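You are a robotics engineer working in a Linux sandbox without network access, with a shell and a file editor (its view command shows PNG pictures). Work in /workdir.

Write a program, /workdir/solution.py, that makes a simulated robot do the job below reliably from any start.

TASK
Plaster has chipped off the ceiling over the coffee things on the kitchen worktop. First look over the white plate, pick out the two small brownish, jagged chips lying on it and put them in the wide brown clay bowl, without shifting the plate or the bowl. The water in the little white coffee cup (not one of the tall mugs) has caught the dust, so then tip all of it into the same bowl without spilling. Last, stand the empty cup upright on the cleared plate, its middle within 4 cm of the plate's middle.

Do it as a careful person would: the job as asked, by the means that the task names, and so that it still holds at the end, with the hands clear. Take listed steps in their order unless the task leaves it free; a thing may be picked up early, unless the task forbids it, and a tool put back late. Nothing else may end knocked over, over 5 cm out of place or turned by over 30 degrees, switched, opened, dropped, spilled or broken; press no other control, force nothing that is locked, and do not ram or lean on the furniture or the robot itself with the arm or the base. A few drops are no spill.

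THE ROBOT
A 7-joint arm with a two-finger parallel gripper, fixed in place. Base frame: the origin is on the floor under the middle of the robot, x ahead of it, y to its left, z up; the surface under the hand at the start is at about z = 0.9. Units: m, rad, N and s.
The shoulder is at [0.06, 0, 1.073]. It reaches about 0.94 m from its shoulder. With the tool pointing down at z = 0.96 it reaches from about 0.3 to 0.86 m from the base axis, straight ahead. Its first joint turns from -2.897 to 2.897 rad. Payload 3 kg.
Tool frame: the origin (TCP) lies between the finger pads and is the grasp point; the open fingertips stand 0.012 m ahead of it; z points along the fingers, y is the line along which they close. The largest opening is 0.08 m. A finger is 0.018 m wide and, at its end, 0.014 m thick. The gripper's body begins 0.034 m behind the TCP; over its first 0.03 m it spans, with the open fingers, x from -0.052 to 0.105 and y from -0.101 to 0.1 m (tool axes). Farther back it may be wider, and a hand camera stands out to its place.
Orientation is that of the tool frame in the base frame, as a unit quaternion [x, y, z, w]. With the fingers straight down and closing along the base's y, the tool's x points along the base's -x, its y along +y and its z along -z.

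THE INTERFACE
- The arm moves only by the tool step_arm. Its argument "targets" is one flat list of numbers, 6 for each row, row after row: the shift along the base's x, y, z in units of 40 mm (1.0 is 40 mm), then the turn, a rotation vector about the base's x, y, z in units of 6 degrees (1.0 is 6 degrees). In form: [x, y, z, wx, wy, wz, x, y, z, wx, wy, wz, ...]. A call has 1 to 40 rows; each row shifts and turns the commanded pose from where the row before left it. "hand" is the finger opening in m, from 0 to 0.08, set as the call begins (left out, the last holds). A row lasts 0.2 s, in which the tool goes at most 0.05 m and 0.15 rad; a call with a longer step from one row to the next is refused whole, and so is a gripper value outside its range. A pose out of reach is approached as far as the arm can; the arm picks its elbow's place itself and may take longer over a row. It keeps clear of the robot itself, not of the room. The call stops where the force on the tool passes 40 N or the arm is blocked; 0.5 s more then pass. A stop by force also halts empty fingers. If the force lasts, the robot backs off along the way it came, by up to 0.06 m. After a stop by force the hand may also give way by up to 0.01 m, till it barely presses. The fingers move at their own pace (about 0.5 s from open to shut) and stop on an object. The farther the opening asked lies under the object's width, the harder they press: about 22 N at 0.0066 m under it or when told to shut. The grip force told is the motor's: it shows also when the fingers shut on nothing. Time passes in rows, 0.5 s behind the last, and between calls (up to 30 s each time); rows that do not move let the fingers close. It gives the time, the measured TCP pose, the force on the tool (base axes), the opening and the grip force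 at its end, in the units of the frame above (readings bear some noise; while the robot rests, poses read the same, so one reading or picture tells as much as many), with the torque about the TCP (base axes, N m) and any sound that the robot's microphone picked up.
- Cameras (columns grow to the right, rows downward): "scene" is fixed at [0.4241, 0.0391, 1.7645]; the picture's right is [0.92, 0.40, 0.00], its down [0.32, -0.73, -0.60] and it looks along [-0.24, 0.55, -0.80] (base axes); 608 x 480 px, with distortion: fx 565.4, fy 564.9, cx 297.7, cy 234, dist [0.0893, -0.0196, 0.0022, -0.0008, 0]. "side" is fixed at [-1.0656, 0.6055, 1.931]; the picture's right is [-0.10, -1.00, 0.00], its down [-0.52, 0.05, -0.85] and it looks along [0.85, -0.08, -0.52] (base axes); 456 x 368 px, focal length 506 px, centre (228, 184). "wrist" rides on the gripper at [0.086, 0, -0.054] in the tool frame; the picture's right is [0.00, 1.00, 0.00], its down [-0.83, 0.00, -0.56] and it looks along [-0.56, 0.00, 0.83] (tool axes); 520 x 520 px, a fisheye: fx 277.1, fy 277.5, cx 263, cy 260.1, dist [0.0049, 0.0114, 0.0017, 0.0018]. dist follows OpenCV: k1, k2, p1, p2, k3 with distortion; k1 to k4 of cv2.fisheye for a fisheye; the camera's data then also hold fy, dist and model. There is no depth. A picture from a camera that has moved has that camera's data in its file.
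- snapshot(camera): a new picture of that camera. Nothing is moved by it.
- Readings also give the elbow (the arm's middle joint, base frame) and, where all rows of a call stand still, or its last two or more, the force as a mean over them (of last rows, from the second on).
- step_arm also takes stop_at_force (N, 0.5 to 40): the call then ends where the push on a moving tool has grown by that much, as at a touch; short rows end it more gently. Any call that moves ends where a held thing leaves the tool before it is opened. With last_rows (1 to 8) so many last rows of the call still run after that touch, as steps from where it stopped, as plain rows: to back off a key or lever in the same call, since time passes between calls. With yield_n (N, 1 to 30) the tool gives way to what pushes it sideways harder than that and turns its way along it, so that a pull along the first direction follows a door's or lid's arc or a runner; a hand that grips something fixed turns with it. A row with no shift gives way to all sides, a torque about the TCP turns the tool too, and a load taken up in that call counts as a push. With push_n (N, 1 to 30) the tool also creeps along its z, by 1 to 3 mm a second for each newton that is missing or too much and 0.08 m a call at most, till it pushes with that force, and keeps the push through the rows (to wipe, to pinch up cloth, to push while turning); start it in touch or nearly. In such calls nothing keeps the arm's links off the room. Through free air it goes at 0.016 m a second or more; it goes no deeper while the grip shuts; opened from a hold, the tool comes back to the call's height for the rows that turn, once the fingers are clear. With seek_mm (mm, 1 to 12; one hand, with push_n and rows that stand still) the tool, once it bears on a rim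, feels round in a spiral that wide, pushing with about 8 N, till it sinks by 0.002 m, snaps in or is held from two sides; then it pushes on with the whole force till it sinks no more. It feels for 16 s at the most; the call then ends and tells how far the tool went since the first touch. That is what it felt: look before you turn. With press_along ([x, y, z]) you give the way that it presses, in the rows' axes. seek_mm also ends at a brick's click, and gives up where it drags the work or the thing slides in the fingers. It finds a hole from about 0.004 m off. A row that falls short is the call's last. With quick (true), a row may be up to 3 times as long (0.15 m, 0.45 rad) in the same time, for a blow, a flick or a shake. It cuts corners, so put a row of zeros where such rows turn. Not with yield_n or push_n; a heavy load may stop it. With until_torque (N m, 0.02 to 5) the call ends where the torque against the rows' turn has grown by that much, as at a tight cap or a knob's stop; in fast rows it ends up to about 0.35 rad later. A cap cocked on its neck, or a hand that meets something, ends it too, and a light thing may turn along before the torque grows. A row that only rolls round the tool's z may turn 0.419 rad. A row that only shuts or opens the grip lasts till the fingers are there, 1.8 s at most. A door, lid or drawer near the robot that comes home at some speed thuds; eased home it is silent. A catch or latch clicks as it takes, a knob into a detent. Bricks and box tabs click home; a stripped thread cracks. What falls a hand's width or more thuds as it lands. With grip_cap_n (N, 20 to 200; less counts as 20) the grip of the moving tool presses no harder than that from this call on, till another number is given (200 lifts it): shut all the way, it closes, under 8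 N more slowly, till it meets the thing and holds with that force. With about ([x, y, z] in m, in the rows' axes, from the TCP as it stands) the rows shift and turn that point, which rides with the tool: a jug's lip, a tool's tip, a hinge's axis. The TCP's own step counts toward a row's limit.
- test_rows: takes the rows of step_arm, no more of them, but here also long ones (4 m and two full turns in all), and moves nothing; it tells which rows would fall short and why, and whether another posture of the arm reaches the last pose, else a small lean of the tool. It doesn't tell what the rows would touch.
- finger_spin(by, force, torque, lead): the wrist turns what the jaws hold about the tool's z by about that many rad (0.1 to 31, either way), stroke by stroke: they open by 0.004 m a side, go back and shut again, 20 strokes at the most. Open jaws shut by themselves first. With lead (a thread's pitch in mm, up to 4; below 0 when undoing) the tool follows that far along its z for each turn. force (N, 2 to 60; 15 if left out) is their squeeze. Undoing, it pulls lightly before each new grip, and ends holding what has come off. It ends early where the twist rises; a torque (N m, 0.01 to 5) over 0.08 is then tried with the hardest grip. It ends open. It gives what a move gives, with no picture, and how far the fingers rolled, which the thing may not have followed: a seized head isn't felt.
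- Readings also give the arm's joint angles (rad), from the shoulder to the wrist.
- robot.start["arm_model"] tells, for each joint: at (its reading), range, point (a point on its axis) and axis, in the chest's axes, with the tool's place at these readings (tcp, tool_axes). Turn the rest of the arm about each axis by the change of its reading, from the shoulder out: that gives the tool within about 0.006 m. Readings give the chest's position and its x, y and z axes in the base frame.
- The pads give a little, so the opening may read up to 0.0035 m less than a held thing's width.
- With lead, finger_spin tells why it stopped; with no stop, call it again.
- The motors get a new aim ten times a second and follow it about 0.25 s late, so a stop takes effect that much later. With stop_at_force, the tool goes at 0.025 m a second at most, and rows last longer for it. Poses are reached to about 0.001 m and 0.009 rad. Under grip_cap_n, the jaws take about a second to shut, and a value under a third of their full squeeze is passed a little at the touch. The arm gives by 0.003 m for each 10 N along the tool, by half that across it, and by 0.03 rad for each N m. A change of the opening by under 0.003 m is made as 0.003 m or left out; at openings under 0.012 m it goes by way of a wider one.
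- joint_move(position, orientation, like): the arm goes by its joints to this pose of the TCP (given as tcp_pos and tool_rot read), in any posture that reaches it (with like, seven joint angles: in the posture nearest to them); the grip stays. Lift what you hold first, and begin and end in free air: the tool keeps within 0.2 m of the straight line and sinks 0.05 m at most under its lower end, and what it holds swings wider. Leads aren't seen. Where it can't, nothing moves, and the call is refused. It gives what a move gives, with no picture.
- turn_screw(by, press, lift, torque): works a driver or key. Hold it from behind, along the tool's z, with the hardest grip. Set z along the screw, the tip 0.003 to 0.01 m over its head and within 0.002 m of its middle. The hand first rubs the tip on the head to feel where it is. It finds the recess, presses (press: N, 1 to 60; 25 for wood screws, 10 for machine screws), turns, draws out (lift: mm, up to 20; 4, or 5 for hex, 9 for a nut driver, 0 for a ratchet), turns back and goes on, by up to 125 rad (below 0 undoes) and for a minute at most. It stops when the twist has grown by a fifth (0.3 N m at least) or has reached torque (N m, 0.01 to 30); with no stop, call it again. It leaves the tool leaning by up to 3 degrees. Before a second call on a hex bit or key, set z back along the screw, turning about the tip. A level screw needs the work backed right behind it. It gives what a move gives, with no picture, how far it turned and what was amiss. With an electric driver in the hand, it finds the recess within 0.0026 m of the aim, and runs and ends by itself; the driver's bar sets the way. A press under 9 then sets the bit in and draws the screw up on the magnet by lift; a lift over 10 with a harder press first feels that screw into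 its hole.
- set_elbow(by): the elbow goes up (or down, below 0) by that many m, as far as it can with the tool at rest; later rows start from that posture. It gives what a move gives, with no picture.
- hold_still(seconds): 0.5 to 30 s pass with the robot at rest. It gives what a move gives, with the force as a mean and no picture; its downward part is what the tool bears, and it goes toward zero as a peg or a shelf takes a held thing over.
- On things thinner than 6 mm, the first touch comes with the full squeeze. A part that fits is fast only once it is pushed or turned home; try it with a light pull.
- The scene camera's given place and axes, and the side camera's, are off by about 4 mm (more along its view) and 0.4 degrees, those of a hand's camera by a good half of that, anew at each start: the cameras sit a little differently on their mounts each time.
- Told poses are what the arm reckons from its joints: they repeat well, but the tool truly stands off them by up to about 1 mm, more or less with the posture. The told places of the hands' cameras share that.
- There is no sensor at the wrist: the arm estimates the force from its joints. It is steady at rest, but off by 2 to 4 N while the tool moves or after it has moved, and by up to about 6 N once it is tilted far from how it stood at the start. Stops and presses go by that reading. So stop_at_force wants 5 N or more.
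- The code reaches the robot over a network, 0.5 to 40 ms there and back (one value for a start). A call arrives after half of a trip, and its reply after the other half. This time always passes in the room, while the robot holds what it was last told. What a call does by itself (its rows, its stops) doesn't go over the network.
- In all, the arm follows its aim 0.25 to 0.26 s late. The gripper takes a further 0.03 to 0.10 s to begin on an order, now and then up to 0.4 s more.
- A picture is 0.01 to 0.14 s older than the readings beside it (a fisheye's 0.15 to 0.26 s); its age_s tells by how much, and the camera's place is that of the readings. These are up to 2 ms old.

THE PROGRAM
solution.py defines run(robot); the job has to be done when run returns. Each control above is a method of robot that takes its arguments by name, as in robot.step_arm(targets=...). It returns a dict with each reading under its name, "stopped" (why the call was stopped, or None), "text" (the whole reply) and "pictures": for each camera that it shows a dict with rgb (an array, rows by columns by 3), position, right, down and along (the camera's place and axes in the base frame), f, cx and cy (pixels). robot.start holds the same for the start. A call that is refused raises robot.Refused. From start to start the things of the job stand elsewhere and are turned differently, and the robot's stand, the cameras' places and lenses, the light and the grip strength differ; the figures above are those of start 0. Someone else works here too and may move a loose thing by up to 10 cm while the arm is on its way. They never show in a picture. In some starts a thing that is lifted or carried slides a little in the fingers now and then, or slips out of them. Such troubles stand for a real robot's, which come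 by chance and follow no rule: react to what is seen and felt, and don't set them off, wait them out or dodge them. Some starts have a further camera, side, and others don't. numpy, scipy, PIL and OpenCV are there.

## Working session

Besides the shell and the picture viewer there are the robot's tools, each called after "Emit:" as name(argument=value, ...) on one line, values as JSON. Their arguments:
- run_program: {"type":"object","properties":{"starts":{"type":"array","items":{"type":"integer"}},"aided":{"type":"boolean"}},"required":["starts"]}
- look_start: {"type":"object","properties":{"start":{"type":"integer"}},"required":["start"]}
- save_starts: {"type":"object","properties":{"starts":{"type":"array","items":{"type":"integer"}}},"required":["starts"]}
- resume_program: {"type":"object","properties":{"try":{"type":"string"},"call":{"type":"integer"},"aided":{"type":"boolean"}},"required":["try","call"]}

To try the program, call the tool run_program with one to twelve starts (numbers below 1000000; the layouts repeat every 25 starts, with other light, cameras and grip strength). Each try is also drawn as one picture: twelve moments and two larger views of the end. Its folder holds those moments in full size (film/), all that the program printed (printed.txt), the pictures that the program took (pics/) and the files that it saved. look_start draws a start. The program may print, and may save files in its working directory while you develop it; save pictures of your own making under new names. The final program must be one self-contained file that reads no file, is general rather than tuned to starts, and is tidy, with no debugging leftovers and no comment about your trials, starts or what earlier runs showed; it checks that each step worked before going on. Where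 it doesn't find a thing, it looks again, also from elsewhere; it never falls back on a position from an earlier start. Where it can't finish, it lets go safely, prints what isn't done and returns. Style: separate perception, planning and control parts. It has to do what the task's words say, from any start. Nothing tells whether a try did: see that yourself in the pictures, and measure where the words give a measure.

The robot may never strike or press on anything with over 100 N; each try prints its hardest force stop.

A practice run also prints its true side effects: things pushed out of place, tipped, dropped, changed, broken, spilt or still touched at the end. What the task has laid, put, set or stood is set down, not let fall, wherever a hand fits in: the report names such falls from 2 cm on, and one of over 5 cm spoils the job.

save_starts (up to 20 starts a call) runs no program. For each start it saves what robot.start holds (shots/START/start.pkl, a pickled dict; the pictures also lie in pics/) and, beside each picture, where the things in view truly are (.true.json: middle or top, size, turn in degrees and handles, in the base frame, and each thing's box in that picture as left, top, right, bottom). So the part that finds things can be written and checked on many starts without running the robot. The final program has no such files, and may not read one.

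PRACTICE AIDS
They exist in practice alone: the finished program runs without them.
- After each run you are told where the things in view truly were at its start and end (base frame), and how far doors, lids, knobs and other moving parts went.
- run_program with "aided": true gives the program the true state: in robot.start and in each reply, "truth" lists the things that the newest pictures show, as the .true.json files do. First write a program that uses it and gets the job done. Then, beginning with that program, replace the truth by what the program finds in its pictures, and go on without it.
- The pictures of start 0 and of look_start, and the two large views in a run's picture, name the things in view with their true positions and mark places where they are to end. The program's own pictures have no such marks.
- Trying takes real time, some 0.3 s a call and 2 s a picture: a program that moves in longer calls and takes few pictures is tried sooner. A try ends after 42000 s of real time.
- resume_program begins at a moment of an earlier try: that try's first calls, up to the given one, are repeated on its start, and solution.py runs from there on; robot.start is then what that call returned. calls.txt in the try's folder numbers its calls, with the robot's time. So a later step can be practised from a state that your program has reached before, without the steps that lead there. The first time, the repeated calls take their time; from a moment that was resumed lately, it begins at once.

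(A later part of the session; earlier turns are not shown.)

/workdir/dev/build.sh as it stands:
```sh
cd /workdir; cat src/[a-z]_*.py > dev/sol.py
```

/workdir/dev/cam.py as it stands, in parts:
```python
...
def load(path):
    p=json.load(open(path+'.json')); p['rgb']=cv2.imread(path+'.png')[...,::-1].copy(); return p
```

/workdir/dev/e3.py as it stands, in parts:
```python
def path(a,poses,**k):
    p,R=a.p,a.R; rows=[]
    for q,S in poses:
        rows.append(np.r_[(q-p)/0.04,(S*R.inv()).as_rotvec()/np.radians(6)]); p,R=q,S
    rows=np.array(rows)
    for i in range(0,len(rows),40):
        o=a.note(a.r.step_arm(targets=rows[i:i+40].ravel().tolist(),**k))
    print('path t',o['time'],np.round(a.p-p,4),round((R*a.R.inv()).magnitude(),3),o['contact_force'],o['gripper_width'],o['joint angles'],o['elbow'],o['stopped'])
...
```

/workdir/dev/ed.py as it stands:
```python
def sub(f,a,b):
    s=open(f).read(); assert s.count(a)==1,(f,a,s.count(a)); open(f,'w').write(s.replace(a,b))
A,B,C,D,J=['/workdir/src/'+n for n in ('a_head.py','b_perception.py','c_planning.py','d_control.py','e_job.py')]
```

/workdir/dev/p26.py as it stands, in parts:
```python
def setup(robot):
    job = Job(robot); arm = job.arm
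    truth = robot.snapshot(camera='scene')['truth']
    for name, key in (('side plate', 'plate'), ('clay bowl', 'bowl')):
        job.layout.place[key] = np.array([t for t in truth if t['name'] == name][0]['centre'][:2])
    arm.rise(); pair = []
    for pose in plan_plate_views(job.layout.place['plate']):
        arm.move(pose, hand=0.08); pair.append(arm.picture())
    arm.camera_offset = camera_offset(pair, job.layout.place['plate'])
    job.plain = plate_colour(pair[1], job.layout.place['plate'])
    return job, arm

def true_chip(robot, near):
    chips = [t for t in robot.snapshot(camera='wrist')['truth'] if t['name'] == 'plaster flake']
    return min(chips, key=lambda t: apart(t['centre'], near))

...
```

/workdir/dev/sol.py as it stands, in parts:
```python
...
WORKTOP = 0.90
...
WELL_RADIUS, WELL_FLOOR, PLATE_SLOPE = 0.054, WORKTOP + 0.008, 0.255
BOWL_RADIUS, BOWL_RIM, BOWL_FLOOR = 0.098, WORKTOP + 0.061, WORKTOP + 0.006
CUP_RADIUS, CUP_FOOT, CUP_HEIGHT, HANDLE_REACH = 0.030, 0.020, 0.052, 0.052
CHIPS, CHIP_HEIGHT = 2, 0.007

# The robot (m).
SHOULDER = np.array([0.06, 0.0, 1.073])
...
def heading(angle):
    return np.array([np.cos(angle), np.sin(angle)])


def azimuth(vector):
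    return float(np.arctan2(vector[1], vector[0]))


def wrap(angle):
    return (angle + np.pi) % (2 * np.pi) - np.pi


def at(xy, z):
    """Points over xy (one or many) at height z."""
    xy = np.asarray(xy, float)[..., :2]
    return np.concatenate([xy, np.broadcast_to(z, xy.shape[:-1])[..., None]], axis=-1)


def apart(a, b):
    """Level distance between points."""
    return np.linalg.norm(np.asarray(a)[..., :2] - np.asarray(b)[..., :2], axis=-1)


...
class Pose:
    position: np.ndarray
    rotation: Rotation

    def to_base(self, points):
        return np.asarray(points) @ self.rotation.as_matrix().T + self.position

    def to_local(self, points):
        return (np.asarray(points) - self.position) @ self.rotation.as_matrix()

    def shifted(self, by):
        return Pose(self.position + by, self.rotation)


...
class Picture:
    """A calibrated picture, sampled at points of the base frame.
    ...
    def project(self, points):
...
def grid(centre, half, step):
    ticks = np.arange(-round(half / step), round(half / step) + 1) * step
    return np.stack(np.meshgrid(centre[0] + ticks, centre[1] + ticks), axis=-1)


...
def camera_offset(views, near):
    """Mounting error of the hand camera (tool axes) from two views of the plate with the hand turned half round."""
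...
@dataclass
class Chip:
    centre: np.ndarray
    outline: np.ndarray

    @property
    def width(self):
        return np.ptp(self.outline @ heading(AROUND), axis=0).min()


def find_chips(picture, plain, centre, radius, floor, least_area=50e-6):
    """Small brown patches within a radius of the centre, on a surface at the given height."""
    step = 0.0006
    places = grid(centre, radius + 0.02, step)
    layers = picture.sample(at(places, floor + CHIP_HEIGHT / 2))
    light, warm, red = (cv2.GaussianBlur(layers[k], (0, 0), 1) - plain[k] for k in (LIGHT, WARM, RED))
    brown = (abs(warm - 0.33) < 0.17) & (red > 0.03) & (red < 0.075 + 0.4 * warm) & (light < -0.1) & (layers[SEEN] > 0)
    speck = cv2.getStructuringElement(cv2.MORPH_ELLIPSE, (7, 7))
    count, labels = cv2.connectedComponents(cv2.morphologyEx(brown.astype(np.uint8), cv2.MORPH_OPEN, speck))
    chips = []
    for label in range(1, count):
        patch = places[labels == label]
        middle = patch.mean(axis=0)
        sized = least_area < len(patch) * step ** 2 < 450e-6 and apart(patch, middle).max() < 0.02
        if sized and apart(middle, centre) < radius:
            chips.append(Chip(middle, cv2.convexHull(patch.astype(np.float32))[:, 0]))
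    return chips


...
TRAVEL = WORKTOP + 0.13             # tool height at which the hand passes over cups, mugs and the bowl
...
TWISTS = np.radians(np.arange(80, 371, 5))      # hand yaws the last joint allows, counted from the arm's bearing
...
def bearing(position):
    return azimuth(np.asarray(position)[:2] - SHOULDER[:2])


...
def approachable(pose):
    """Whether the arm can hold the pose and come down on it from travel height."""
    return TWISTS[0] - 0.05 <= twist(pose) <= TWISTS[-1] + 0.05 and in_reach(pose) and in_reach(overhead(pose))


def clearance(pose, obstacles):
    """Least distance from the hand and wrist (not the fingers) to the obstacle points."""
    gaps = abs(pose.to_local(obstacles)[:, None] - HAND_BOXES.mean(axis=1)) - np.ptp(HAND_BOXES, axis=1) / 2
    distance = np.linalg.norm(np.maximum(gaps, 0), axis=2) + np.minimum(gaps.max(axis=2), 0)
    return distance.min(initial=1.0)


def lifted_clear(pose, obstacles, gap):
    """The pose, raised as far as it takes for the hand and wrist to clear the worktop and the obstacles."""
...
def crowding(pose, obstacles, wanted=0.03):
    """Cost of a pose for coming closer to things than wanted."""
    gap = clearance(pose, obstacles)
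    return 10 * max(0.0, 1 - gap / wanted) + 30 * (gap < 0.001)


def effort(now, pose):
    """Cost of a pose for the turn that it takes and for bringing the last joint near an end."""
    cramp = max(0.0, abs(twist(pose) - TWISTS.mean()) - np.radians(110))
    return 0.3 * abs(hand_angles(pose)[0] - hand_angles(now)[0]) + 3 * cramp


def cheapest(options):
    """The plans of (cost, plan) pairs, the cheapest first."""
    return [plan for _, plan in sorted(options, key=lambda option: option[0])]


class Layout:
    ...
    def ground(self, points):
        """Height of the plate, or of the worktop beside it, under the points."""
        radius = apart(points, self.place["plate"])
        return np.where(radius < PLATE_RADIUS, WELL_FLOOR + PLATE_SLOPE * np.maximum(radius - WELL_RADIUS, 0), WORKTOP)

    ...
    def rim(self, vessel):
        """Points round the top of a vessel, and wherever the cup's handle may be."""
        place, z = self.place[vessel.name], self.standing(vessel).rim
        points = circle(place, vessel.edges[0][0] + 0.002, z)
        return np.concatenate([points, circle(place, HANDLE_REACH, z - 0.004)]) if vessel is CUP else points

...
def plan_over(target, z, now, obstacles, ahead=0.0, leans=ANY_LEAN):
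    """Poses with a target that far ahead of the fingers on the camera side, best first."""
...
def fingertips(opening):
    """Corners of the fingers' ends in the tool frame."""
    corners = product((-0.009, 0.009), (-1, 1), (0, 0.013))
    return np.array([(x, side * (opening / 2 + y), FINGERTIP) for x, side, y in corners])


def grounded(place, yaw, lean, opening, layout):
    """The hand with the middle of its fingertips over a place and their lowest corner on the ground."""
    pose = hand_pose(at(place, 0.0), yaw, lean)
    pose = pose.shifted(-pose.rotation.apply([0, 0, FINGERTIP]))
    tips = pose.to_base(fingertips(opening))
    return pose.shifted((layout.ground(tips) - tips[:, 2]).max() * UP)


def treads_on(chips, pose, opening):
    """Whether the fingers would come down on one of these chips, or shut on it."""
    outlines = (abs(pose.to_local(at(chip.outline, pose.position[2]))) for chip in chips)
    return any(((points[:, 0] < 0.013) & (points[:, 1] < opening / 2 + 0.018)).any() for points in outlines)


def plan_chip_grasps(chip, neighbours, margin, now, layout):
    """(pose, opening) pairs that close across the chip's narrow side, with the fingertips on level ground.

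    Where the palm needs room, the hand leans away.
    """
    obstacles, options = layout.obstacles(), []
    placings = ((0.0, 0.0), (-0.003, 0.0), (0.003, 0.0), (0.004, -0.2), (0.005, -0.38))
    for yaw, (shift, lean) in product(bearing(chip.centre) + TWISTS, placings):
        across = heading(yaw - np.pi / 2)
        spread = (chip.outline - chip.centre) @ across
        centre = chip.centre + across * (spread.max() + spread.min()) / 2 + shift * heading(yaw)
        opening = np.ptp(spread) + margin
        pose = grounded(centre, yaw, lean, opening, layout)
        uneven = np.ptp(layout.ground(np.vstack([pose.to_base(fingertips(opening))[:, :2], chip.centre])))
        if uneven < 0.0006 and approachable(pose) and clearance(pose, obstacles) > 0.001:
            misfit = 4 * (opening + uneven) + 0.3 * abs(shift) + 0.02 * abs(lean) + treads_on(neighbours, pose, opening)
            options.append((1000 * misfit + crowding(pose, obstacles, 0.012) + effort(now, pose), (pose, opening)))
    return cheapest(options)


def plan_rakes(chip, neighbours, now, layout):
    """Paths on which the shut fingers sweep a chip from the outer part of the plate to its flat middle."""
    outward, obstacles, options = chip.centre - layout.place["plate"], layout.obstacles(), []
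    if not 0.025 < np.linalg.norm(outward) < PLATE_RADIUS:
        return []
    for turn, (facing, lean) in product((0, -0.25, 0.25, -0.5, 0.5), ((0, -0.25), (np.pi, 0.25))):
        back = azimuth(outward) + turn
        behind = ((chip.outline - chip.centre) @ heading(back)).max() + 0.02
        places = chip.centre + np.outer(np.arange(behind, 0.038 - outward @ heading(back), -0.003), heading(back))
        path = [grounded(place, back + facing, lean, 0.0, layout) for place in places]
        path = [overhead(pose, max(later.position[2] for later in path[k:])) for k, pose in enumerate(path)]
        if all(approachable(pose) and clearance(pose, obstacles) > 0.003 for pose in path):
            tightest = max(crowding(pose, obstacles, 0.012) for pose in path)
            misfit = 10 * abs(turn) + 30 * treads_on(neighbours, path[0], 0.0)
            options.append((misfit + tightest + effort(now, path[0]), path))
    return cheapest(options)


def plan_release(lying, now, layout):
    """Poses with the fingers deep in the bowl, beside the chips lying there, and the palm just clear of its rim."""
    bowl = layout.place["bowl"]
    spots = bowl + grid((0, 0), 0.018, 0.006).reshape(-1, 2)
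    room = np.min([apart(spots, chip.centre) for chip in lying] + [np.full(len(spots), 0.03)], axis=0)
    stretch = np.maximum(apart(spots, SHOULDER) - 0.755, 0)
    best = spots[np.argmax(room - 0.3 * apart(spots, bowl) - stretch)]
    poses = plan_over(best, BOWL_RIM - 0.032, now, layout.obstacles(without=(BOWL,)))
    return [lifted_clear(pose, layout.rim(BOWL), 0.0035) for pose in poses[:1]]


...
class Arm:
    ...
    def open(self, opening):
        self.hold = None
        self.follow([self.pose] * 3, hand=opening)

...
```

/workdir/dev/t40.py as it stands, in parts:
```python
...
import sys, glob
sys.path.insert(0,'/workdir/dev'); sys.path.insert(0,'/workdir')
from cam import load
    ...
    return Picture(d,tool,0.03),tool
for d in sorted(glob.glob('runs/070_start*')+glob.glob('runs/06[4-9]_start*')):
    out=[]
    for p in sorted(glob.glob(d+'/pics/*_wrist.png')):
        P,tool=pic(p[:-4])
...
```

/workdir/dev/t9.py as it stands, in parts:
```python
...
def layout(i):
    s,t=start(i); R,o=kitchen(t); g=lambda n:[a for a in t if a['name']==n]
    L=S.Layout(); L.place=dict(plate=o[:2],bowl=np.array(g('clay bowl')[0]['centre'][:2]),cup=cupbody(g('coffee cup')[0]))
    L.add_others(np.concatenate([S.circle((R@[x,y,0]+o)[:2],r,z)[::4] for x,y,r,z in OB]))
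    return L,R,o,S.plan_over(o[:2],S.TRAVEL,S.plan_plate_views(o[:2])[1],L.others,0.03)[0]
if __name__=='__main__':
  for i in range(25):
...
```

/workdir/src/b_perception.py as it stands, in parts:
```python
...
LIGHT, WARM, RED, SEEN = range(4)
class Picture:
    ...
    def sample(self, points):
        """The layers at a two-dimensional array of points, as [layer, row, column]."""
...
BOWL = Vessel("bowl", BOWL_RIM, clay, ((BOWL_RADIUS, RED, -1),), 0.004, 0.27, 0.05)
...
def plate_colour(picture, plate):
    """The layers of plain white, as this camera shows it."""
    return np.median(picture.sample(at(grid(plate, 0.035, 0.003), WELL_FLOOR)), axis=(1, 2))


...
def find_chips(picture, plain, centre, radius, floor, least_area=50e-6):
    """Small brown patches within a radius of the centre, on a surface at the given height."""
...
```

```bash
cd /workdir
cat > dev/t41.py <<'EOF'
import sys, glob
sys.path.insert(0,'/workdir/dev')
from cam import load
from sol import *
CAM=np.array([[0,1,0],[-0.83,0,-0.56],[-0.56,0,0.83]],float); CAM/=np.linalg.norm(CAM,axis=1)[:,None]
def pic(path,offset=np.zeros(3),opening=0.03):
    d=load(path); A=np.array([d['right'],d['down'],d['along']])
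    R=Rotation.from_matrix(A.T@np.linalg.inv(CAM.T))
    tool=Pose(np.array(d['position'])-R.apply([0.086,0,-0.054]),R)
    return Picture(d,tool,opening,offset),tool
def ortho(P,c,half=0.025,step=0.00013,z=0.9115):
    px=P.project(at(grid(c,half,step),z)).astype(np.float32)
    return cv2.remap(np.ascontiguousarray(P.data['rgb'][...,::-1]),px,None,cv2.INTER_CUBIC)[::-1].copy()
def calib(d,names,near):
    return camera_offset([pic(f'{d}/pics/{n}_wrist',opening=0.08)[0] for n in names],np.array(near))
if __name__=='__main__':
    d='runs/070_start700'; off=calib(d,('020','023'),[0.21,0.53]); print(off)
    rows=[]
    for c,size,names in (([0.24,0.55],(0.031,0.016),('020','023','051','054')),([0.179,0.511],(0.031,0.018),('020','023','032','035'))):
        ts=[]
        for n in names:
            P,tool=pic(f'{d}/pics/{n}_wrist',off); im=ortho(P,np.array(c)); im=np.clip(im*1.4,0,255).astype(np.uint8)
            m=im.shape[0]//2; a,b=[int(s/2/0.00013) for s in size]
            cv2.rectangle(im,(m-a,m-b),(m+a,m+b),(0,255,0),1)
            v=P.position-at(np.array(c),0.91); cv2.putText(im,f'{n} cam {np.round(v*1e3).astype(int)}',(3,15),0,0.5,(0,0,255),1)
            ts.append(im)
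        rows.append(np.hstack(ts))
    cv2.imwrite('/tmp/v4.png',np.vstack(rows))
EOF
python dev/t41.py
```

```text
[-0.00102787 -0.0012344   0.00129109]
```

View /tmp/v4.png

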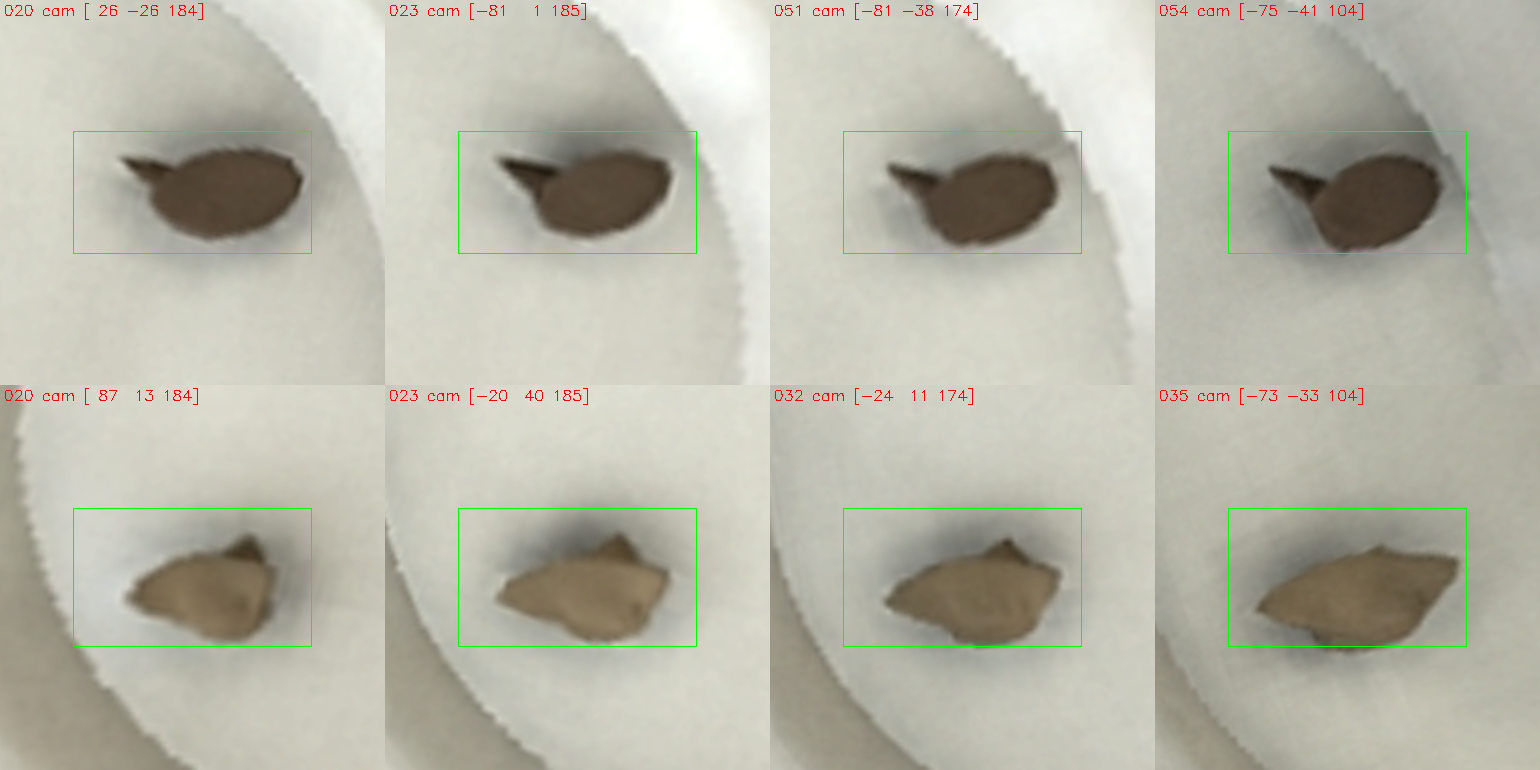

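```bash
cd /workdir; grep -n "log(" src/d_control.py; for d in runs/044_* runs/057_*; do echo -n "${d#runs/}: "; grep -m1 -E "w 0\.0(00[0-9]*)? " $d/log.txt | grep -oE " w [0-9.]+ [0-9.]+" | tr '\n' ' '; grep -i -m1 "jaws" $d/log.txt; echo; done | grep -v '^$'
```

```text
68:            log('  rows', len(poses), self.reading['tcp_pos'], 'err', np.round((self.pose.position - poses[min(begin + 40, len(poses)) - 1].position) * 1000, 1), 'F', self.reading['contact_force'], 'w', self.opening, self.reading['gripper_force'], 'q', self.reading['joint angles'], 'el', self.reading['elbow'], self.reading['stopped'] or '')
96:        log('swing', self.reading['time'], self.reading['joint angles'], self.is_at(goal), self.reading['stopped'])
138:        log('quick', self.quick_jaws, self.reading["time"] - began)
163:            log('tipped', self.picture() and self.picture('scene') and '')
044_start500:  w 0.0005 0.1 
044_start514:  w 0.0 20.3 
044_start515:  w 0.0004 0.0 
044_start517:  w 0.0 0.0 
044_start518:  w 0.0 0.1 
044_start519:  w 0.0006 0.1 
044_start520:  w 0.0 16.2 
044_start521:  w 0.0 5.3 
044_start522: 
044_start523:  w 0.0 33.7 
057_start601:  w 0.0003 0.0 
057_start602:  w 0.0 0.1 
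057_start603:  w 0.0 22.4 
057_start605:  w 0.0 0.1 
057_start606:  w 0.0 17.4 
057_start609:  w 0.0 0.1 
057_start610:  w 0.0 17.4 
057_start611:  w 0.0 17.2 
057_start612:  w 0.0 21.8 
057_start613:  w 0.0 13.6 
057_start616:  w 0.0 18.8 
057_start624:  w 0.0 15.6 
```

```bash
cd /workdir; ls shots/0 shots/0/pics 2>/dev/null | head; cat > dev/t42.py <<'EOF'
import sys, glob, json
sys.path.insert(0,'/workdir/dev')
from t41 import *
def tips(P,plain,chip,thr,z=WELL_FLOOR+0.001):
    step=0.0003
    places=grid(chip.centre,0.022,step)
    light=P.sample(at(places,z))[LIGHT]-plain[LIGHT]
    n,lab=cv2.connectedComponents((light<thr).astype(np.uint8))
    m=lab.shape[0]//2; k=lab[m,m]
    if k==0: return None
    pts=places[lab==k]
    a=np.radians(np.arange(180)); spans=np.ptp(pts@heading(a),axis=0); t=a[spans.argmax()]
    s=pts@heading(t); return pts[s.argmin()],pts[s.argmax()],light[m,m]
res={}
for d in sorted(glob.glob('runs/070_start*')):
    s=int(d[-3:]); tr=json.load(open(glob.glob(f'shots/{s%25}/**/*scene.true.json',recursive=True)[0]))
    tr=tr['things'] if isinstance(tr,dict) else tr
    plate=np.array([t for t in tr if t['name']=='side plate'][0]['centre'][:2])
    dk=[t for t in tr if t['name']=='plaster flake' and t['size'][1]<0.017]
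    if not dk: print(s,'no truth'); continue
    dk=dk[0]; c=np.array(dk['centre'][:2]); ty=np.radians(dk['yaw'])
    names=[p[-13:-10] for p in sorted(glob.glob(d+'/pics/*_wrist.png'))]
    pair=[n for n in names if abs(pic(f'{d}/pics/{n}_wrist')[1].position[2]-TRAVEL-0.01)<0.002][:2]
    off=calib(d,pair,plate)
    if off is None: print(s,'no calib'); continue
    plain=plate_colour(pic(f'{d}/pics/{pair[1]}_wrist',off,0.08)[0],plate)
    out=[]
    for n in names[names.index(pair[0]):][:9]:
        P,tool=pic(f'{d}/pics/{n}_wrist',off)
        if apart(tool.position,plate)>0.07: continue
        ch=find_chips(P,plain,c,0.012,WELL_FLOOR)
        if not ch or P.sample(at(grid(c,0.016,0.002),WELL_FLOOR))[SEEN].min()<1: continue
        for thr in (-0.55,-0.7,-0.85):
            r=tips(P,plain,ch[0],thr)
            if r is None: continue
            a,b,l=r; mid=((a+b)/2-c)*1e3
            v=(np.degrees(wrap(2*(azimuth(b-a)-ty))/2),apart(a,b)*1e3,mid@heading(ty),mid@heading(ty+np.pi/2))
            res.setdefault((thr,tool.position[2]<1.0),[]).append(v)
            if thr==-0.7: out.append('%s%s:%.0f/%.0f'%(n,'L' if tool.position[2]<1 else '',v[0],v[1]))
    print(s,'light %.2f'%l,' '.join(out))
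for k,v in res.items():
    v=np.array(v); print(k,len(v),'mean',v.mean(0).round(1),'sd',v.std(0).round(1),'angle range',v[:,0].min().round(),v[:,0].max().round())
EOF
python dev/t42.py
```

```text
shots/0:
pics
start.pkl

shots/0/pics:
000_scene.json
000_scene.png
000_scene.true.json
000_side.json
000_side.png
700 light -1.18 020:-9/22 023:-10/21 032:-7/21 051:-8/21 054L:-7/23
701 light -1.16 020:-9/23 023:-8/21 032:-7/20 051:-7/21 054L:-7/22Traceback (most recent call last):
  File "/workdir/dev/t42.py", line 24, in <module>
    off=calib(d,pair,plate)
  File "/workdir/dev/t41.py", line 15, in calib
    return camera_offset([pic(f'{d}/pics/{n}_wrist',opening=0.08)[0] for n in names],np.array(near))
  File "/workdir/dev/sol.py", line 246, in camera_offset
    if None in rims or apart(rims[0][0], rims[1][0]) > 0.02:
                                         ~~~~^^^
IndexError: list index out of range
```

```bash
cd /workdir; sed -i "s/TRAVEL-0.01)<0.002\]\[:2\]/TRAVEL-0.01)<0.005][:2]/; s/    off=calib(d,pair,plate)/    off=calib(d,pair,plate) if len(pair)==2 else None/" dev/t42.py; python dev/t42.py
```

```text
700 light -1.18 020:-9/22 023:-10/21 032:-7/21 051:-8/21 054L:-7/23
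701 light -1.16 020:-9/23 023:-8/21 032:-7/20 051:-7/21 054L:-7/22
702 light -1.15 021:-9/22 024:-9/21 033:-7/21 052:-10/21 055L:-9/22
703 light -1.06 020:-8/22 023:-7/21 032:-8/21 051:-9/20 054L:-9/22
704 light -1.07 019:-9/22 022:-7/21 030:-7/21 053:-7/21 056L:-10/22
705 light -1.07 019:-7/22 022:-7/21 031:-11/23 035L:-10/24 051:-9/23
706 light -1.02 019:-9/22 022:-7/21 031:-7/21 050:-8/20 053L:-7/21
707 light -1.20 020:-8/22 023:-6/21 031:-11/21 051:-10/21 054L:-10/22
708 light -0.97 019:-8/22 022:-9/21 031:-9/21 050:-8/21 053L:-10/22
709 light -1.15 019:-10/21 022:-8/20 031:-8/20 050:-7/19 053L:-6/22
710 light -1.08 020:-8/21 023:-6/20 032:-9/20 051:-10/20 054L:-9/21
711 light -1.26 019:-11/22 022:-7/21 030:-7/21 050:-10/21 053L:-9/22
(-0.55, np.False_) 48 mean [-8.8 22.   3.6  2.1] sd [1.4 0.7 0.4 0.7] angle range -12.0 -5.0
(-0.7, np.False_) 48 mean [-8.3 21.2  3.7  2. ] sd [1.4 0.8 0.4 0.7] angle range -11.0 -6.0
(-0.85, np.False_) 48 mean [-7.8 20.2  3.8  2. ] sd [1.4 1.1 0.5 0.7] angle range -11.0 -4.0
(-0.55, np.True_) 12 mean [-9.2 22.9  3.8  2.8] sd [1.2 0.6 0.5 0.9] angle range -11.0 -7.0
(-0.7, np.True_) 12 mean [-8.7 22.1  3.8  2.7] sd [1.3 0.7 0.5 0.9] angle range -10.0 -6.0
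(-0.85, np.True_) 12 mean [-9.  21.4  3.8  2.6] sd [1.4 0.7 0.5 0.8] angle range -11.0 -7.0
```

```bash
cd /workdir
cat > solution.py <<'EOF'
def run(robot):
    out = []
    r = robot.step_arm(targets=[0.0] * 6, hand=0.0, grip_cap_n=20); out.append('t%.1f g%.1f' % (r['time'], r['gripper_force']))
    for _ in range(4):
        r = robot.hold_still(seconds=0.5); out.append('%.1f' % r['gripper_force'])
    robot.step_arm(targets=[0.0] * 18, hand=0.03)
    r = robot.step_arm(targets=[0.0] * 6, hand=0.0, grip_cap_n=200); out.append('| %.1f' % r['gripper_force'])
    for _ in range(3):
        r = robot.hold_still(seconds=0.5); out.append('%.1f' % r['gripper_force'])
    print(*out)
EOF
```

```text
(no output)
```

Emit:
run_program(starts=[703,523,603,613,708,412,4,700], aided=true)

```text
start 703: the program ran to its end; ended at 14 s after 10 calls; force stops 0; side effects: none; picture: runs/085_start703/film.png
truly, at the start (base frame, m): plaster flake middle [0.229, 0.511, 0.91], turned 0.0 degrees; clay bowl middle [0.541, 0.539, 0.931], turned -7.0 degrees; plaster flake middle [0.29, 0.55, 0.91], turned 1.0 degrees; coffee cup middle [0.073, 0.694, 0.926], turned -49.0 degrees; side plate middle [0.26, 0.53, 0.908], turned 0.0 degrees; cleaning cloth middle [-0.09, 0.579, 0.905], its own corners [[-0.134, 0.525, 0.903], [-0.129, 0.523, 0.905], [-0.127, 0.524, 0.906], [-0.132, 0.527, 0.909]], 27% lying open
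truly, at the end (base frame, m): plaster flake middle [0.229, 0.511, 0.91], turned 0.0 degrees; clay bowl middle [0.541, 0.539, 0.931], turned -7.0 degrees; plaster flake middle [0.29, 0.55, 0.91], turned 1.0 degrees; coffee cup middle [0.073, 0.694, 0.926], turned -49.0 degrees; side plate middle [0.26, 0.53, 0.908], turned 0.0 degrees; cleaning cloth middle [-0.09, 0.579, 0.905], its own corners [[-0.134, 0.525, 0.903], [-0.129, 0.523, 0.905], [-0.127, 0.524, 0.906], [-0.132, 0.527, 0.909]], 27% lying open
t4.5 g0.1 0.1 0.1 0.0 0.1 | 32.0 32.1 31.7 32.4

start 523: the program ran to its end; ended at 14 s after 10 calls; force stops 0; side effects: none; picture: runs/085_start523/film.png
truly, at the start (base frame, m): plaster flake middle [0.417, 0.234, 0.91], turned -45.0 degrees; clay bowl middle [0.657, 0.021, 0.931], turned -14.0 degrees; plaster flake middle [0.488, 0.219, 0.91], turned -44.0 degrees; coffee cup middle [0.362, 0.404, 0.926], turned 158.0 degrees; side plate middle [0.453, 0.226, 0.908], turned -45.0 degrees
truly, at the end (base frame, m): plaster flake middle [0.417, 0.234, 0.91], turned -45.0 degrees; clay bowl middle [0.657, 0.021, 0.931], turned -14.0 degrees; plaster flake middle [0.488, 0.219, 0.91], turned -44.0 degrees; coffee cup middle [0.362, 0.404, 0.926], turned 158.0 degrees; side plate middle [0.453, 0.226, 0.908], turned -45.0 degrees
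t4.3 g33.5 33.7 34.1 33.9 34.0 | 34.1 33.9 34.0 33.9

start 603: the program ran to its end; ended at 13 s after 10 calls; force stops 0; side effects: none; picture: runs/085_start603/film.png
truly, at the start (base frame, m): plaster flake middle [0.229, 0.511, 0.91], turned 0.0 degrees; clay bowl middle [0.541, 0.539, 0.931], turned -7.0 degrees; plaster flake middle [0.29, 0.55, 0.91], turned 1.0 degrees; coffee cup middle [0.073, 0.694, 0.926], turned -49.0 degrees; side plate middle [0.26, 0.53, 0.908], turned 0.0 degrees
truly, at the end (base frame, m): plaster flake middle [0.229, 0.511, 0.91], turned 0.0 degrees; clay bowl middle [0.541, 0.539, 0.931], turned -7.0 degrees; plaster flake middle [0.29, 0.55, 0.91], turned 1.0 degrees; coffee cup middle [0.073, 0.694, 0.926], turned -49.0 degrees; side plate middle [0.26, 0.53, 0.908], turned 0.0 degrees
t3.5 g20.9 20.4 21.0 20.6 20.5 | 26.9 27.1 27.5 27.1

start 613: the program ran to its end; ended at 12 s after 10 calls; force stops 0; side effects: none; picture: runs/085_start613/film.png
truly, at the start (base frame, m): plaster flake middle [0.179, 0.461, 0.91], turned 0.0 degrees; clay bowl middle [0.485, 0.503, 0.931], turned 161.0 degrees; plaster flake middle [0.24, 0.5, 0.91], turned 1.0 degrees; coffee cup middle [0.031, 0.585, 0.926], turned -155.0 degrees; side plate middle [0.21, 0.48, 0.908], turned 0.0 degrees; cream pot middle [0.025, 0.765, 0.933], turned 0.0 degrees; cleaning cloth middle [-0.14, 0.529, 0.905], its own corners [[-0.184, 0.475, 0.903], [-0.179, 0.473, 0.905], [-0.177, 0.474, 0.906], [-0.182, 0.477, 0.909]], 27% lying open; mug middle [0.175, 0.831, 0.947], turned 80.0 degrees; mug middle [0.069, 0.853, 0.947], turned 170.0 degrees
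truly, at the end (base frame, m): plaster flake middle [0.179, 0.461, 0.91], turned 0.0 degrees; clay bowl middle [0.485, 0.503, 0.931], turned 161.0 degrees; plaster flake middle [0.24, 0.5, 0.91], turned 1.0 degrees; coffee cup middle [0.031, 0.585, 0.926], turned -155.0 degrees; side plate middle [0.21, 0.48, 0.908], turned 0.0 degrees; cream pot middle [0.025, 0.765, 0.933], turned 0.0 degrees; cleaning cloth middle [-0.14, 0.529, 0.905], its own corners [[-0.184, 0.475, 0.903], [-0.179, 0.473, 0.905], [-0.177, 0.474, 0.906], [-0.182, 0.477, 0.909]], 27% lying open; mug middle [0.175, 0.831, 0.947], turned 80.0 degrees; mug middle [0.069, 0.853, 0.947], turned 170.0 degrees
t3.0 g14.0 13.4 13.6 14.0 13.6 | 22.2 23.1 22.7 22.8

start 708: the program ran to its end; ended at 13 s after 10 calls; force stops 0; side effects: none; picture: runs/085_start708/film.png
truly, at the start (base frame, m): plaster flake middle [0.229, 0.561, 0.91], turned 0.0 degrees; clay bowl middle [0.545, 0.536, 0.931], turned -106.0 degrees; plaster flake middle [0.29, 0.6, 0.91], turned 1.0 degrees; coffee cup middle [0.177, 0.76, 0.926], turned 108.0 degrees; side plate middle [0.26, 0.58, 0.908], turned 0.0 degrees; cleaning cloth middle [-0.09, 0.629, 0.905], its own corners [[-0.134, 0.575, 0.903], [-0.129, 0.573, 0.905], [-0.127, 0.574, 0.906], [-0.132, 0.577, 0.909]], 27% lying open
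truly, at the end (base frame, m): plaster flake middle [0.229, 0.561, 0.91], turned 0.0 degrees; clay bowl middle [0.545, 0.536, 0.931], turned -106.0 degrees; plaster flake middle [0.29, 0.6, 0.91], turned 1.0 degrees; coffee cup middle [0.177, 0.76, 0.926], turned 108.0 degrees; side plate middle [0.26, 0.58, 0.908], turned 0.0 degrees; cleaning cloth middle [-0.09, 0.629, 0.905], its own corners [[-0.134, 0.575, 0.903], [-0.129, 0.573, 0.905], [-0.127, 0.574, 0.906], [-0.132, 0.577, 0.909]], 27% lying open
t3.8 g5.1 5.4 4.9 5.2 5.3 | 27.4 27.5 26.9 26.9

start 412: the program ran to its end; ended at 11 s after 10 calls; force stops 0; side effects: none; picture: runs/085_start412/film.png
truly, at the start (base frame, m): plaster flake middle [0.179, 0.511, 0.91], turned 0.0 degrees; clay bowl middle [0.458, 0.619, 0.931], turned -104.0 degrees; plaster flake middle [0.24, 0.55, 0.91], turned 1.0 degrees; coffee cup middle [0.025, 0.545, 0.926], turned -49.0 degrees; side plate middle [0.21, 0.53, 0.908], turned 0.0 degrees
truly, at the end (base frame, m): plaster flake middle [0.179, 0.511, 0.91], turned 0.0 degrees; clay bowl middle [0.458, 0.619, 0.931], turned -104.0 degrees; plaster flake middle [0.24, 0.55, 0.91], turned 1.0 degrees; coffee cup middle [0.025, 0.545, 0.926], turned -49.0 degrees; side plate middle [0.21, 0.53, 0.908], turned 0.0 degrees
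t1.2 g16.2 16.7 16.1 16.7 16.6 | 16.4 16.1 16.7 16.4

start 4: the program ran to its end; ended at 14 s after 10 calls; force stops 0; side effects: none; picture: runs/085_start4/film.png
truly, at the start (base frame, m): plaster flake middle [0.229, 0.461, 0.91], turned 0.0 degrees; clay bowl middle [0.486, 0.443, 0.931], turned -83.0 degrees; plaster flake middle [0.29, 0.5, 0.91], turned 1.0 degrees; coffee cup middle [0.077, 0.473, 0.926], turned 135.0 degrees; side plate middle [0.26, 0.48, 0.908], turned 0.0 degrees
truly, at the end (base frame, m): plaster flake middle [0.229, 0.461, 0.91], turned 0.0 degrees; clay bowl middle [0.486, 0.443, 0.931], turned -83.0 degrees; plaster flake middle [0.29, 0.5, 0.91], turned 1.0 degrees; coffee cup middle [0.077, 0.473, 0.926], turned 135.0 degrees; side plate middle [0.26, 0.48, 0.908], turned 0.0 degrees
t4.3 g0.1 0.0 0.1 0.1 0.0 | 34.9 35.2 35.0 34.7

start 700: the program ran to its end; ended at 13 s after 10 calls; force stops 0; side effects: none; picture: runs/085_start700/film.png
truly, at the start (base frame, m): plaster flake middle [0.179, 0.511, 0.91], turned 0.0 degrees; clay bowl middle [0.481, 0.532, 0.931], turned 97.0 degrees; plaster flake middle [0.24, 0.55, 0.91], turned 1.0 degrees; coffee cup middle [0.254, 0.681, 0.926], turned 84.0 degrees; side plate middle [0.21, 0.53, 0.908], turned 0.0 degrees
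truly, at the end (base frame, m): plaster flake middle [0.179, 0.511, 0.91], turned 0.0 degrees; clay bowl middle [0.481, 0.532, 0.931], turned 97.0 degrees; plaster flake middle [0.24, 0.55, 0.91], turned 1.0 degrees; coffee cup middle [0.254, 0.681, 0.926], turned 84.0 degrees; side plate middle [0.21, 0.53, 0.908], turned 0.0 degrees
t3.3 g0.1 0.1 0.0 0.1 0.0 | 26.0 25.2 24.9 25.7
```

```bash
cd /workdir; cp old/solution_final1.py solution.py
python - <<'EOF'
import sys; sys.path.insert(0,'dev')
from ed import *
sub(A,'''CHIPS, CHIP_HEIGHT = 2, 0.007
''','''CHIPS, CHIP_HEIGHT = 2, 0.007
SPUR_POINT = 0.008          # by which a chip's spur reaches farther than it shows
''')
sub(B,'''class Chip:
    centre: np.ndarray
    outline: np.ndarray
''','''class Chip:
    """The middle and outline of a chip's body; where it has a spur, also the spur's point and the opposite end."""
    centre: np.ndarray
    outline: np.ndarray
    ends: tuple
''')
sub(B,'''def find_chips(''','''def spur_ends(dark, middle, outline):
    """The point of a thin spur among the dark places of a chip, and the end opposite; empty if none stands out."""
    if len(dark) == 0:
        return ()
    point = dark[apart(dark, middle).argmax()]
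    end = dark[apart(dark, point).argmax()]
    if not 0.002 < -cv2.pointPolygonTest(outline, point.tolist(), True) < 0.009:
        return ()
    return point + SPUR_POINT * heading(azimuth(point - end)), end


def find_chips(''')
sub(B,'''    chips = []
    for label in range(1, count):
        patch = places[labels == label]
''','''    _, shades = cv2.connectedComponents((light < -0.65).astype(np.uint8))
    chips = []
    for label in range(1, count):
        patch = places[labels == label]
''')
sub(B,'''            chips.append(Chip(middle, cv2.convexHull(patch.astype(np.float32))[:, 0]))
''','''            outline = cv2.convexHull(patch.astype(np.float32))[:, 0]
            dark = places[(shades > 0) & (shades == np.median(shades[labels == label]))]
            chips.append(Chip(middle, outline, spur_ends(dark, middle, outline)))
''')
EOF
sh dev/build.sh
cat > dev/t43.py <<'EOF'
import sys, glob, json
sys.path.insert(0,'/workdir/dev')
from t41 import *
import sol
seen=[]
orig=sol.spur_ends
def spy(dark,middle,outline):
    seen.append(None if len(dark)==0 else -cv2.pointPolygonTest(outline,dark[apart(dark,middle).argmax()].tolist(),True)*1e3)
    return orig(dark,middle,outline)
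sol.spur_ends=spy
R={'dark':[],'tan':[]}; V=[]
for d in sorted(glob.glob('runs/070_start*')):
    s=int(d[-3:]); tr=json.load(open(glob.glob(f'shots/{s%25}/**/*scene.true.json',recursive=True)[0]))
    tr=tr['things'] if isinstance(tr,dict) else tr
    plate=np.array([t for t in tr if t['name']=='side plate'][0]['centre'][:2])
    names=[p[-13:-10] for p in sorted(glob.glob(d+'/pics/*_wrist.png'))]
    pair=[n for n in names if abs(pic(f'{d}/pics/{n}_wrist')[1].position[2]-TRAVEL-0.01)<0.005][:2]
    off=calib(d,pair,plate); plain=plate_colour(pic(f'{d}/pics/{pair[1]}_wrist',off,0.08)[0],plate)
    for t in [t for t in tr if t['name']=='plaster flake']:
        kind='dark' if t['size'][1]<0.017 else 'tan'; c=np.array(t['centre'][:2]); ty=np.radians(t['yaw'])
        for n in names[names.index(pair[0]):][:9]:
            P,tool=pic(f'{d}/pics/{n}_wrist',off)
            if apart(tool.position,plate)>0.07 or tool.position[2]<1 or P.sample(at(grid(c,0.016,0.002),WELL_FLOOR))[SEEN].min()<1: continue
            seen.clear(); ch=sol.find_chips(P,plain,c,0.012,WELL_FLOOR)
            if not ch: continue
            R[kind].append((seen[0],bool(ch[0].ends)))
            if kind=='dark' and ch[0].ends:
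                a,b=ch[0].ends; mid=((a+b)/2-c)*1e3
                V.append((np.degrees(wrap(azimuth(b-a)-ty)),apart(a,b)*1e3,mid@heading(ty),mid@heading(ty+np.pi/2)))
for k,v in R.items(): print(k,len(v),'spur',sum(e for _,e in v),sorted(round(x,1) for x,_ in v if x is not None))
V=np.array(V); print(V.mean(0).round(1),V.std(0).round(1),V.min(0).round(1),V.max(0).round(1))
EOF
python dev/t43.py
```

```text
dark 48 spur 48 [2.5, 2.5, 2.7, 2.7, 2.7, 2.7, 3.0, 3.0, 3.0, 3.0, 3.0, 3.0, 3.0, 3.0, 3.0, 3.0, 3.0, 3.4, 3.4, 3.4, 3.4, 3.4, 3.5, 3.5, 3.5, 3.5, 3.5, 3.5, 3.5, 3.5, 3.5, 3.5, 3.5, 3.5, 3.5, 3.8, 3.8, 3.8, 3.8, 3.8, 3.8, 3.8, 3.8, 3.8, 4.0, 4.3, 4.3, 4.3]
tan 36 spur 0 [-0.6, -0.6, -0.6, -0.6, -0.4, 0.0, 0.0, 0.0, 0.3, 0.5]
[-9.7 28.4 -0.9  2. ] [1.7 0.9 0.8 0.8] [-13.9  26.8  -2.7   0.1] [-5.9 30.4  0.9  3.9]
```

```bash
cd /workdir; python - <<'EOF'
import sys; sys.path.insert(0,'dev')
from ed import *
sub(B,'if not 0.002 < -cv2','if not 0.0015 < -cv2')
s=open(C).read()
a=s.index('def plan_chip_grasps('); b=s.index('def plan_rakes(')
s=s[:a]+'''def level_pinches(pinches, chip, neighbours, now, layout):
    """Of (misfit, pose, opening) triples, those with room and the fingertips on level ground, as (pose, opening)."""
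    obstacles, options = layout.obstacles(), []
    for misfit, pose, opening in pinches:
        uneven = np.ptp(layout.ground(np.vstack([pose.to_base(fingertips(opening))[:, :2], chip.centre])))
        if uneven < 0.0006 and approachable(pose) and clearance(pose, obstacles) > 0.001:
            misfit += 4 * (opening + uneven) + treads_on(neighbours, pose, opening)
            options.append((1000 * misfit + crowding(pose, obstacles, 0.012) + effort(now, pose), (pose, opening)))
    return cheapest(options)


def plan_narrow_pinches(chip, neighbours, margin, now, layout):
    """Pinches across the chip's narrow side. Where the palm needs room, the hand leans away."""
    placings, pinches = ((0.0, 0.0), (-0.003, 0.0), (0.003, 0.0), (0.004, -0.2), (0.005, -0.38)), []
    for yaw, (shift, lean) in product(bearing(chip.centre) + TWISTS, placings):
        across = heading(yaw - np.pi / 2)
        spread = (chip.outline - chip.centre) @ across
        centre = chip.centre + across * (spread.max() + spread.min()) / 2 + shift * heading(yaw)
        opening = np.ptp(spread) + margin
        pinches.append((0.3 * abs(shift) + 0.02 * abs(lean), grounded(centre, yaw, lean, opening, layout), opening))
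    return level_pinches(pinches, chip, neighbours, now, layout)


def plan_long_pinches(chip, neighbours, now, layout):
    """Pinches from the point of the chip's spur to its other end."""
    point, end = chip.ends
    opening = apart(point, end) + 0.011
    poses = [grounded((point + end) / 2, azimuth(end - point) + turn, 0.0, opening, layout)
             for turn in (-np.pi / 2, np.pi / 2)]
    pinches = [(0.0, pose, opening) for pose in poses if not treads_on(neighbours, pose, opening)]
    return level_pinches(pinches, chip, neighbours, now, layout)


'''+s[b:]
open(C,'w').write(s)
sub(C,'if not 0.025 < np.linalg.norm(outward)','if not 0.018 < np.linalg.norm(outward)')
sub(C,'np.arange(behind, 0.038 - outward','np.arange(behind, 0.03 - outward')
sub(C,'''def plan_release(lying, now, layout):''','''def plan_release(lying, opening, now, layout):''')
sub(C,'''    best = spots[np.argmax(room - 0.3 * apart(spots, bowl) - stretch)]
    poses = plan_over(best, BOWL_RIM - 0.032, now, layout.obstacles(without=(BOWL,)))
    return [lifted_clear(pose, layout.rim(BOWL), 0.0035) for pose in poses[:1]]
''','''    for spot in cheapest(zip(0.3 * apart(spots, bowl) + stretch - room, spots)):
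        for pose in plan_over(spot, BOWL_RIM - 0.032, now, layout.obstacles(without=(BOWL,)))[:1]:
            if apart(pose.to_base(fingertips(opening)), bowl).max() < BOWL_BASE:
                return [lifted_clear(pose, layout.rim(BOWL), 0.0035)]
    return []
''')
sub(A,'''BOWL_RADIUS, BOWL_RIM, BOWL_FLOOR = 0.098, WORKTOP + 0.061, WORKTOP + 0.006
''','''BOWL_RADIUS, BOWL_BASE, BOWL_RIM, BOWL_FLOOR = 0.098, 0.05, WORKTOP + 0.061, WORKTOP + 0.006
''')
EOF
grep -n "def try_jaws" -A12 src/d_control.py; grep -n "def pick_chip" -A36 src/e_job.py; grep -n "def set_down" -A7 src/e_job.py
```

```text
132:    def try_jaws(self, force):
133-        """Shut the empty hand to learn whether that force cap slows it; weak jaws shut at full speed regardless."""
134-        self.open(FULL_OPENING)
135-        began = self.reading["time"]
136-        self.follow([self.pose], hand=0.0, grip_cap_n=force)
137-        self.quick_jaws = self.reading["time"] - began < 2.3
138-        log('quick', self.quick_jaws, self.reading["time"] - began)
139-        self.open(FULL_OPENING)
140-
141-    def pinch(self, force, least_opening):
142-        """Grip a flat, brittle thing and lift it before it can roll and jam on the ground; tells whether it is held.
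143-
144-        Quick jaws would strike it, so they close in by small steps until they touch.
188:    def pick_chip(self, chip, neighbours, spare):
189-        """Pinch a chip, or first rake it to where the fingers can stand beside it; tells whether it is held."""
190-        margin = max(0.012, 0.024 - chip.width) + spare
191-        grasps = plan_chip_grasps(chip, neighbours, margin, self.arm.pose, self.layout)
192-        if not grasps or grasps[0][1] > chip.width + margin + 0.0015:
193-            for path in plan_rakes(chip, neighbours, self.arm.pose, self.layout):
194-                self.rake(chip, path)
195-                return False
196-        grasp, opening = first(grasps, "a chip lies out of reach")
197-        log('chip', chip.centre, 'twist', np.degrees(twist(grasp)), 'angles', np.degrees(hand_angles(grasp)), 'open', opening, 'z', grasp.position[2], 'gap', clearance(grasp, self.layout.obstacles()))
198-        standing = self.reach_for(chip, grasp, opening) and self.arm.lower(grasp, overshoot=0.004) < 0.002
199-        log('touch', round((self.arm.pose.position[2] - grasp.position[2]) * 1000, 1))
200-        if standing and self.arm.pinch(CHIP_FORCE, 0.001):
201-            self.arm.rise(CARRY)
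202-            return True
203-        log('EVENT chip missed')
204-        return False
205-
206-    def lay_chip(self, lying):
207-        """Lower the held chip into the bowl as far as the hand fits, and let go."""
208-        for _ in range(4):
209-            bowl = self.layout.place["bowl"]
210-            goal = first(plan_release(lying, self.arm.pose, self.layout), "the bowl is out of reach")
211-            log('release', goal.position, np.degrees(hand_angles(goal)))
212-            self.travel(overhead(goal, CARRY))
213-            if self.still_there(BOWL, 0.01, bowl) and self.arm.lower(goal, creep=0.016) < 0.016:
214-                self.arm.open(0.03)
215-                return
216-            log('EVENT release put off')
217-            lying = self.chips_in_bowl()
218-        raise Trouble("the hand doesn't get into the bowl")
219-
220-    def clear_plate(self):
221-        """Move chips until the plate is bare and the bowl has them all."""
222-        self.arm.try_jaws(CHIP_FORCE)
223-        misses = laid = 0
224-        for _ in range(16):
292:    def set_down(self, goal):
293-        """Feel the held thing down at the goal, though it may hang lower by now, and let go."""
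294-        height = self.arm.lower(goal, overshoot=0.012, creep=0.028)
295-        log('set down', round(height * 1000, 1))
296-        self.arm.open(FULL_OPENING if self.has_cup else 0.03)
297-
298-    def put_back(self):
299-        grasp = self.arm.hold.grasp
```

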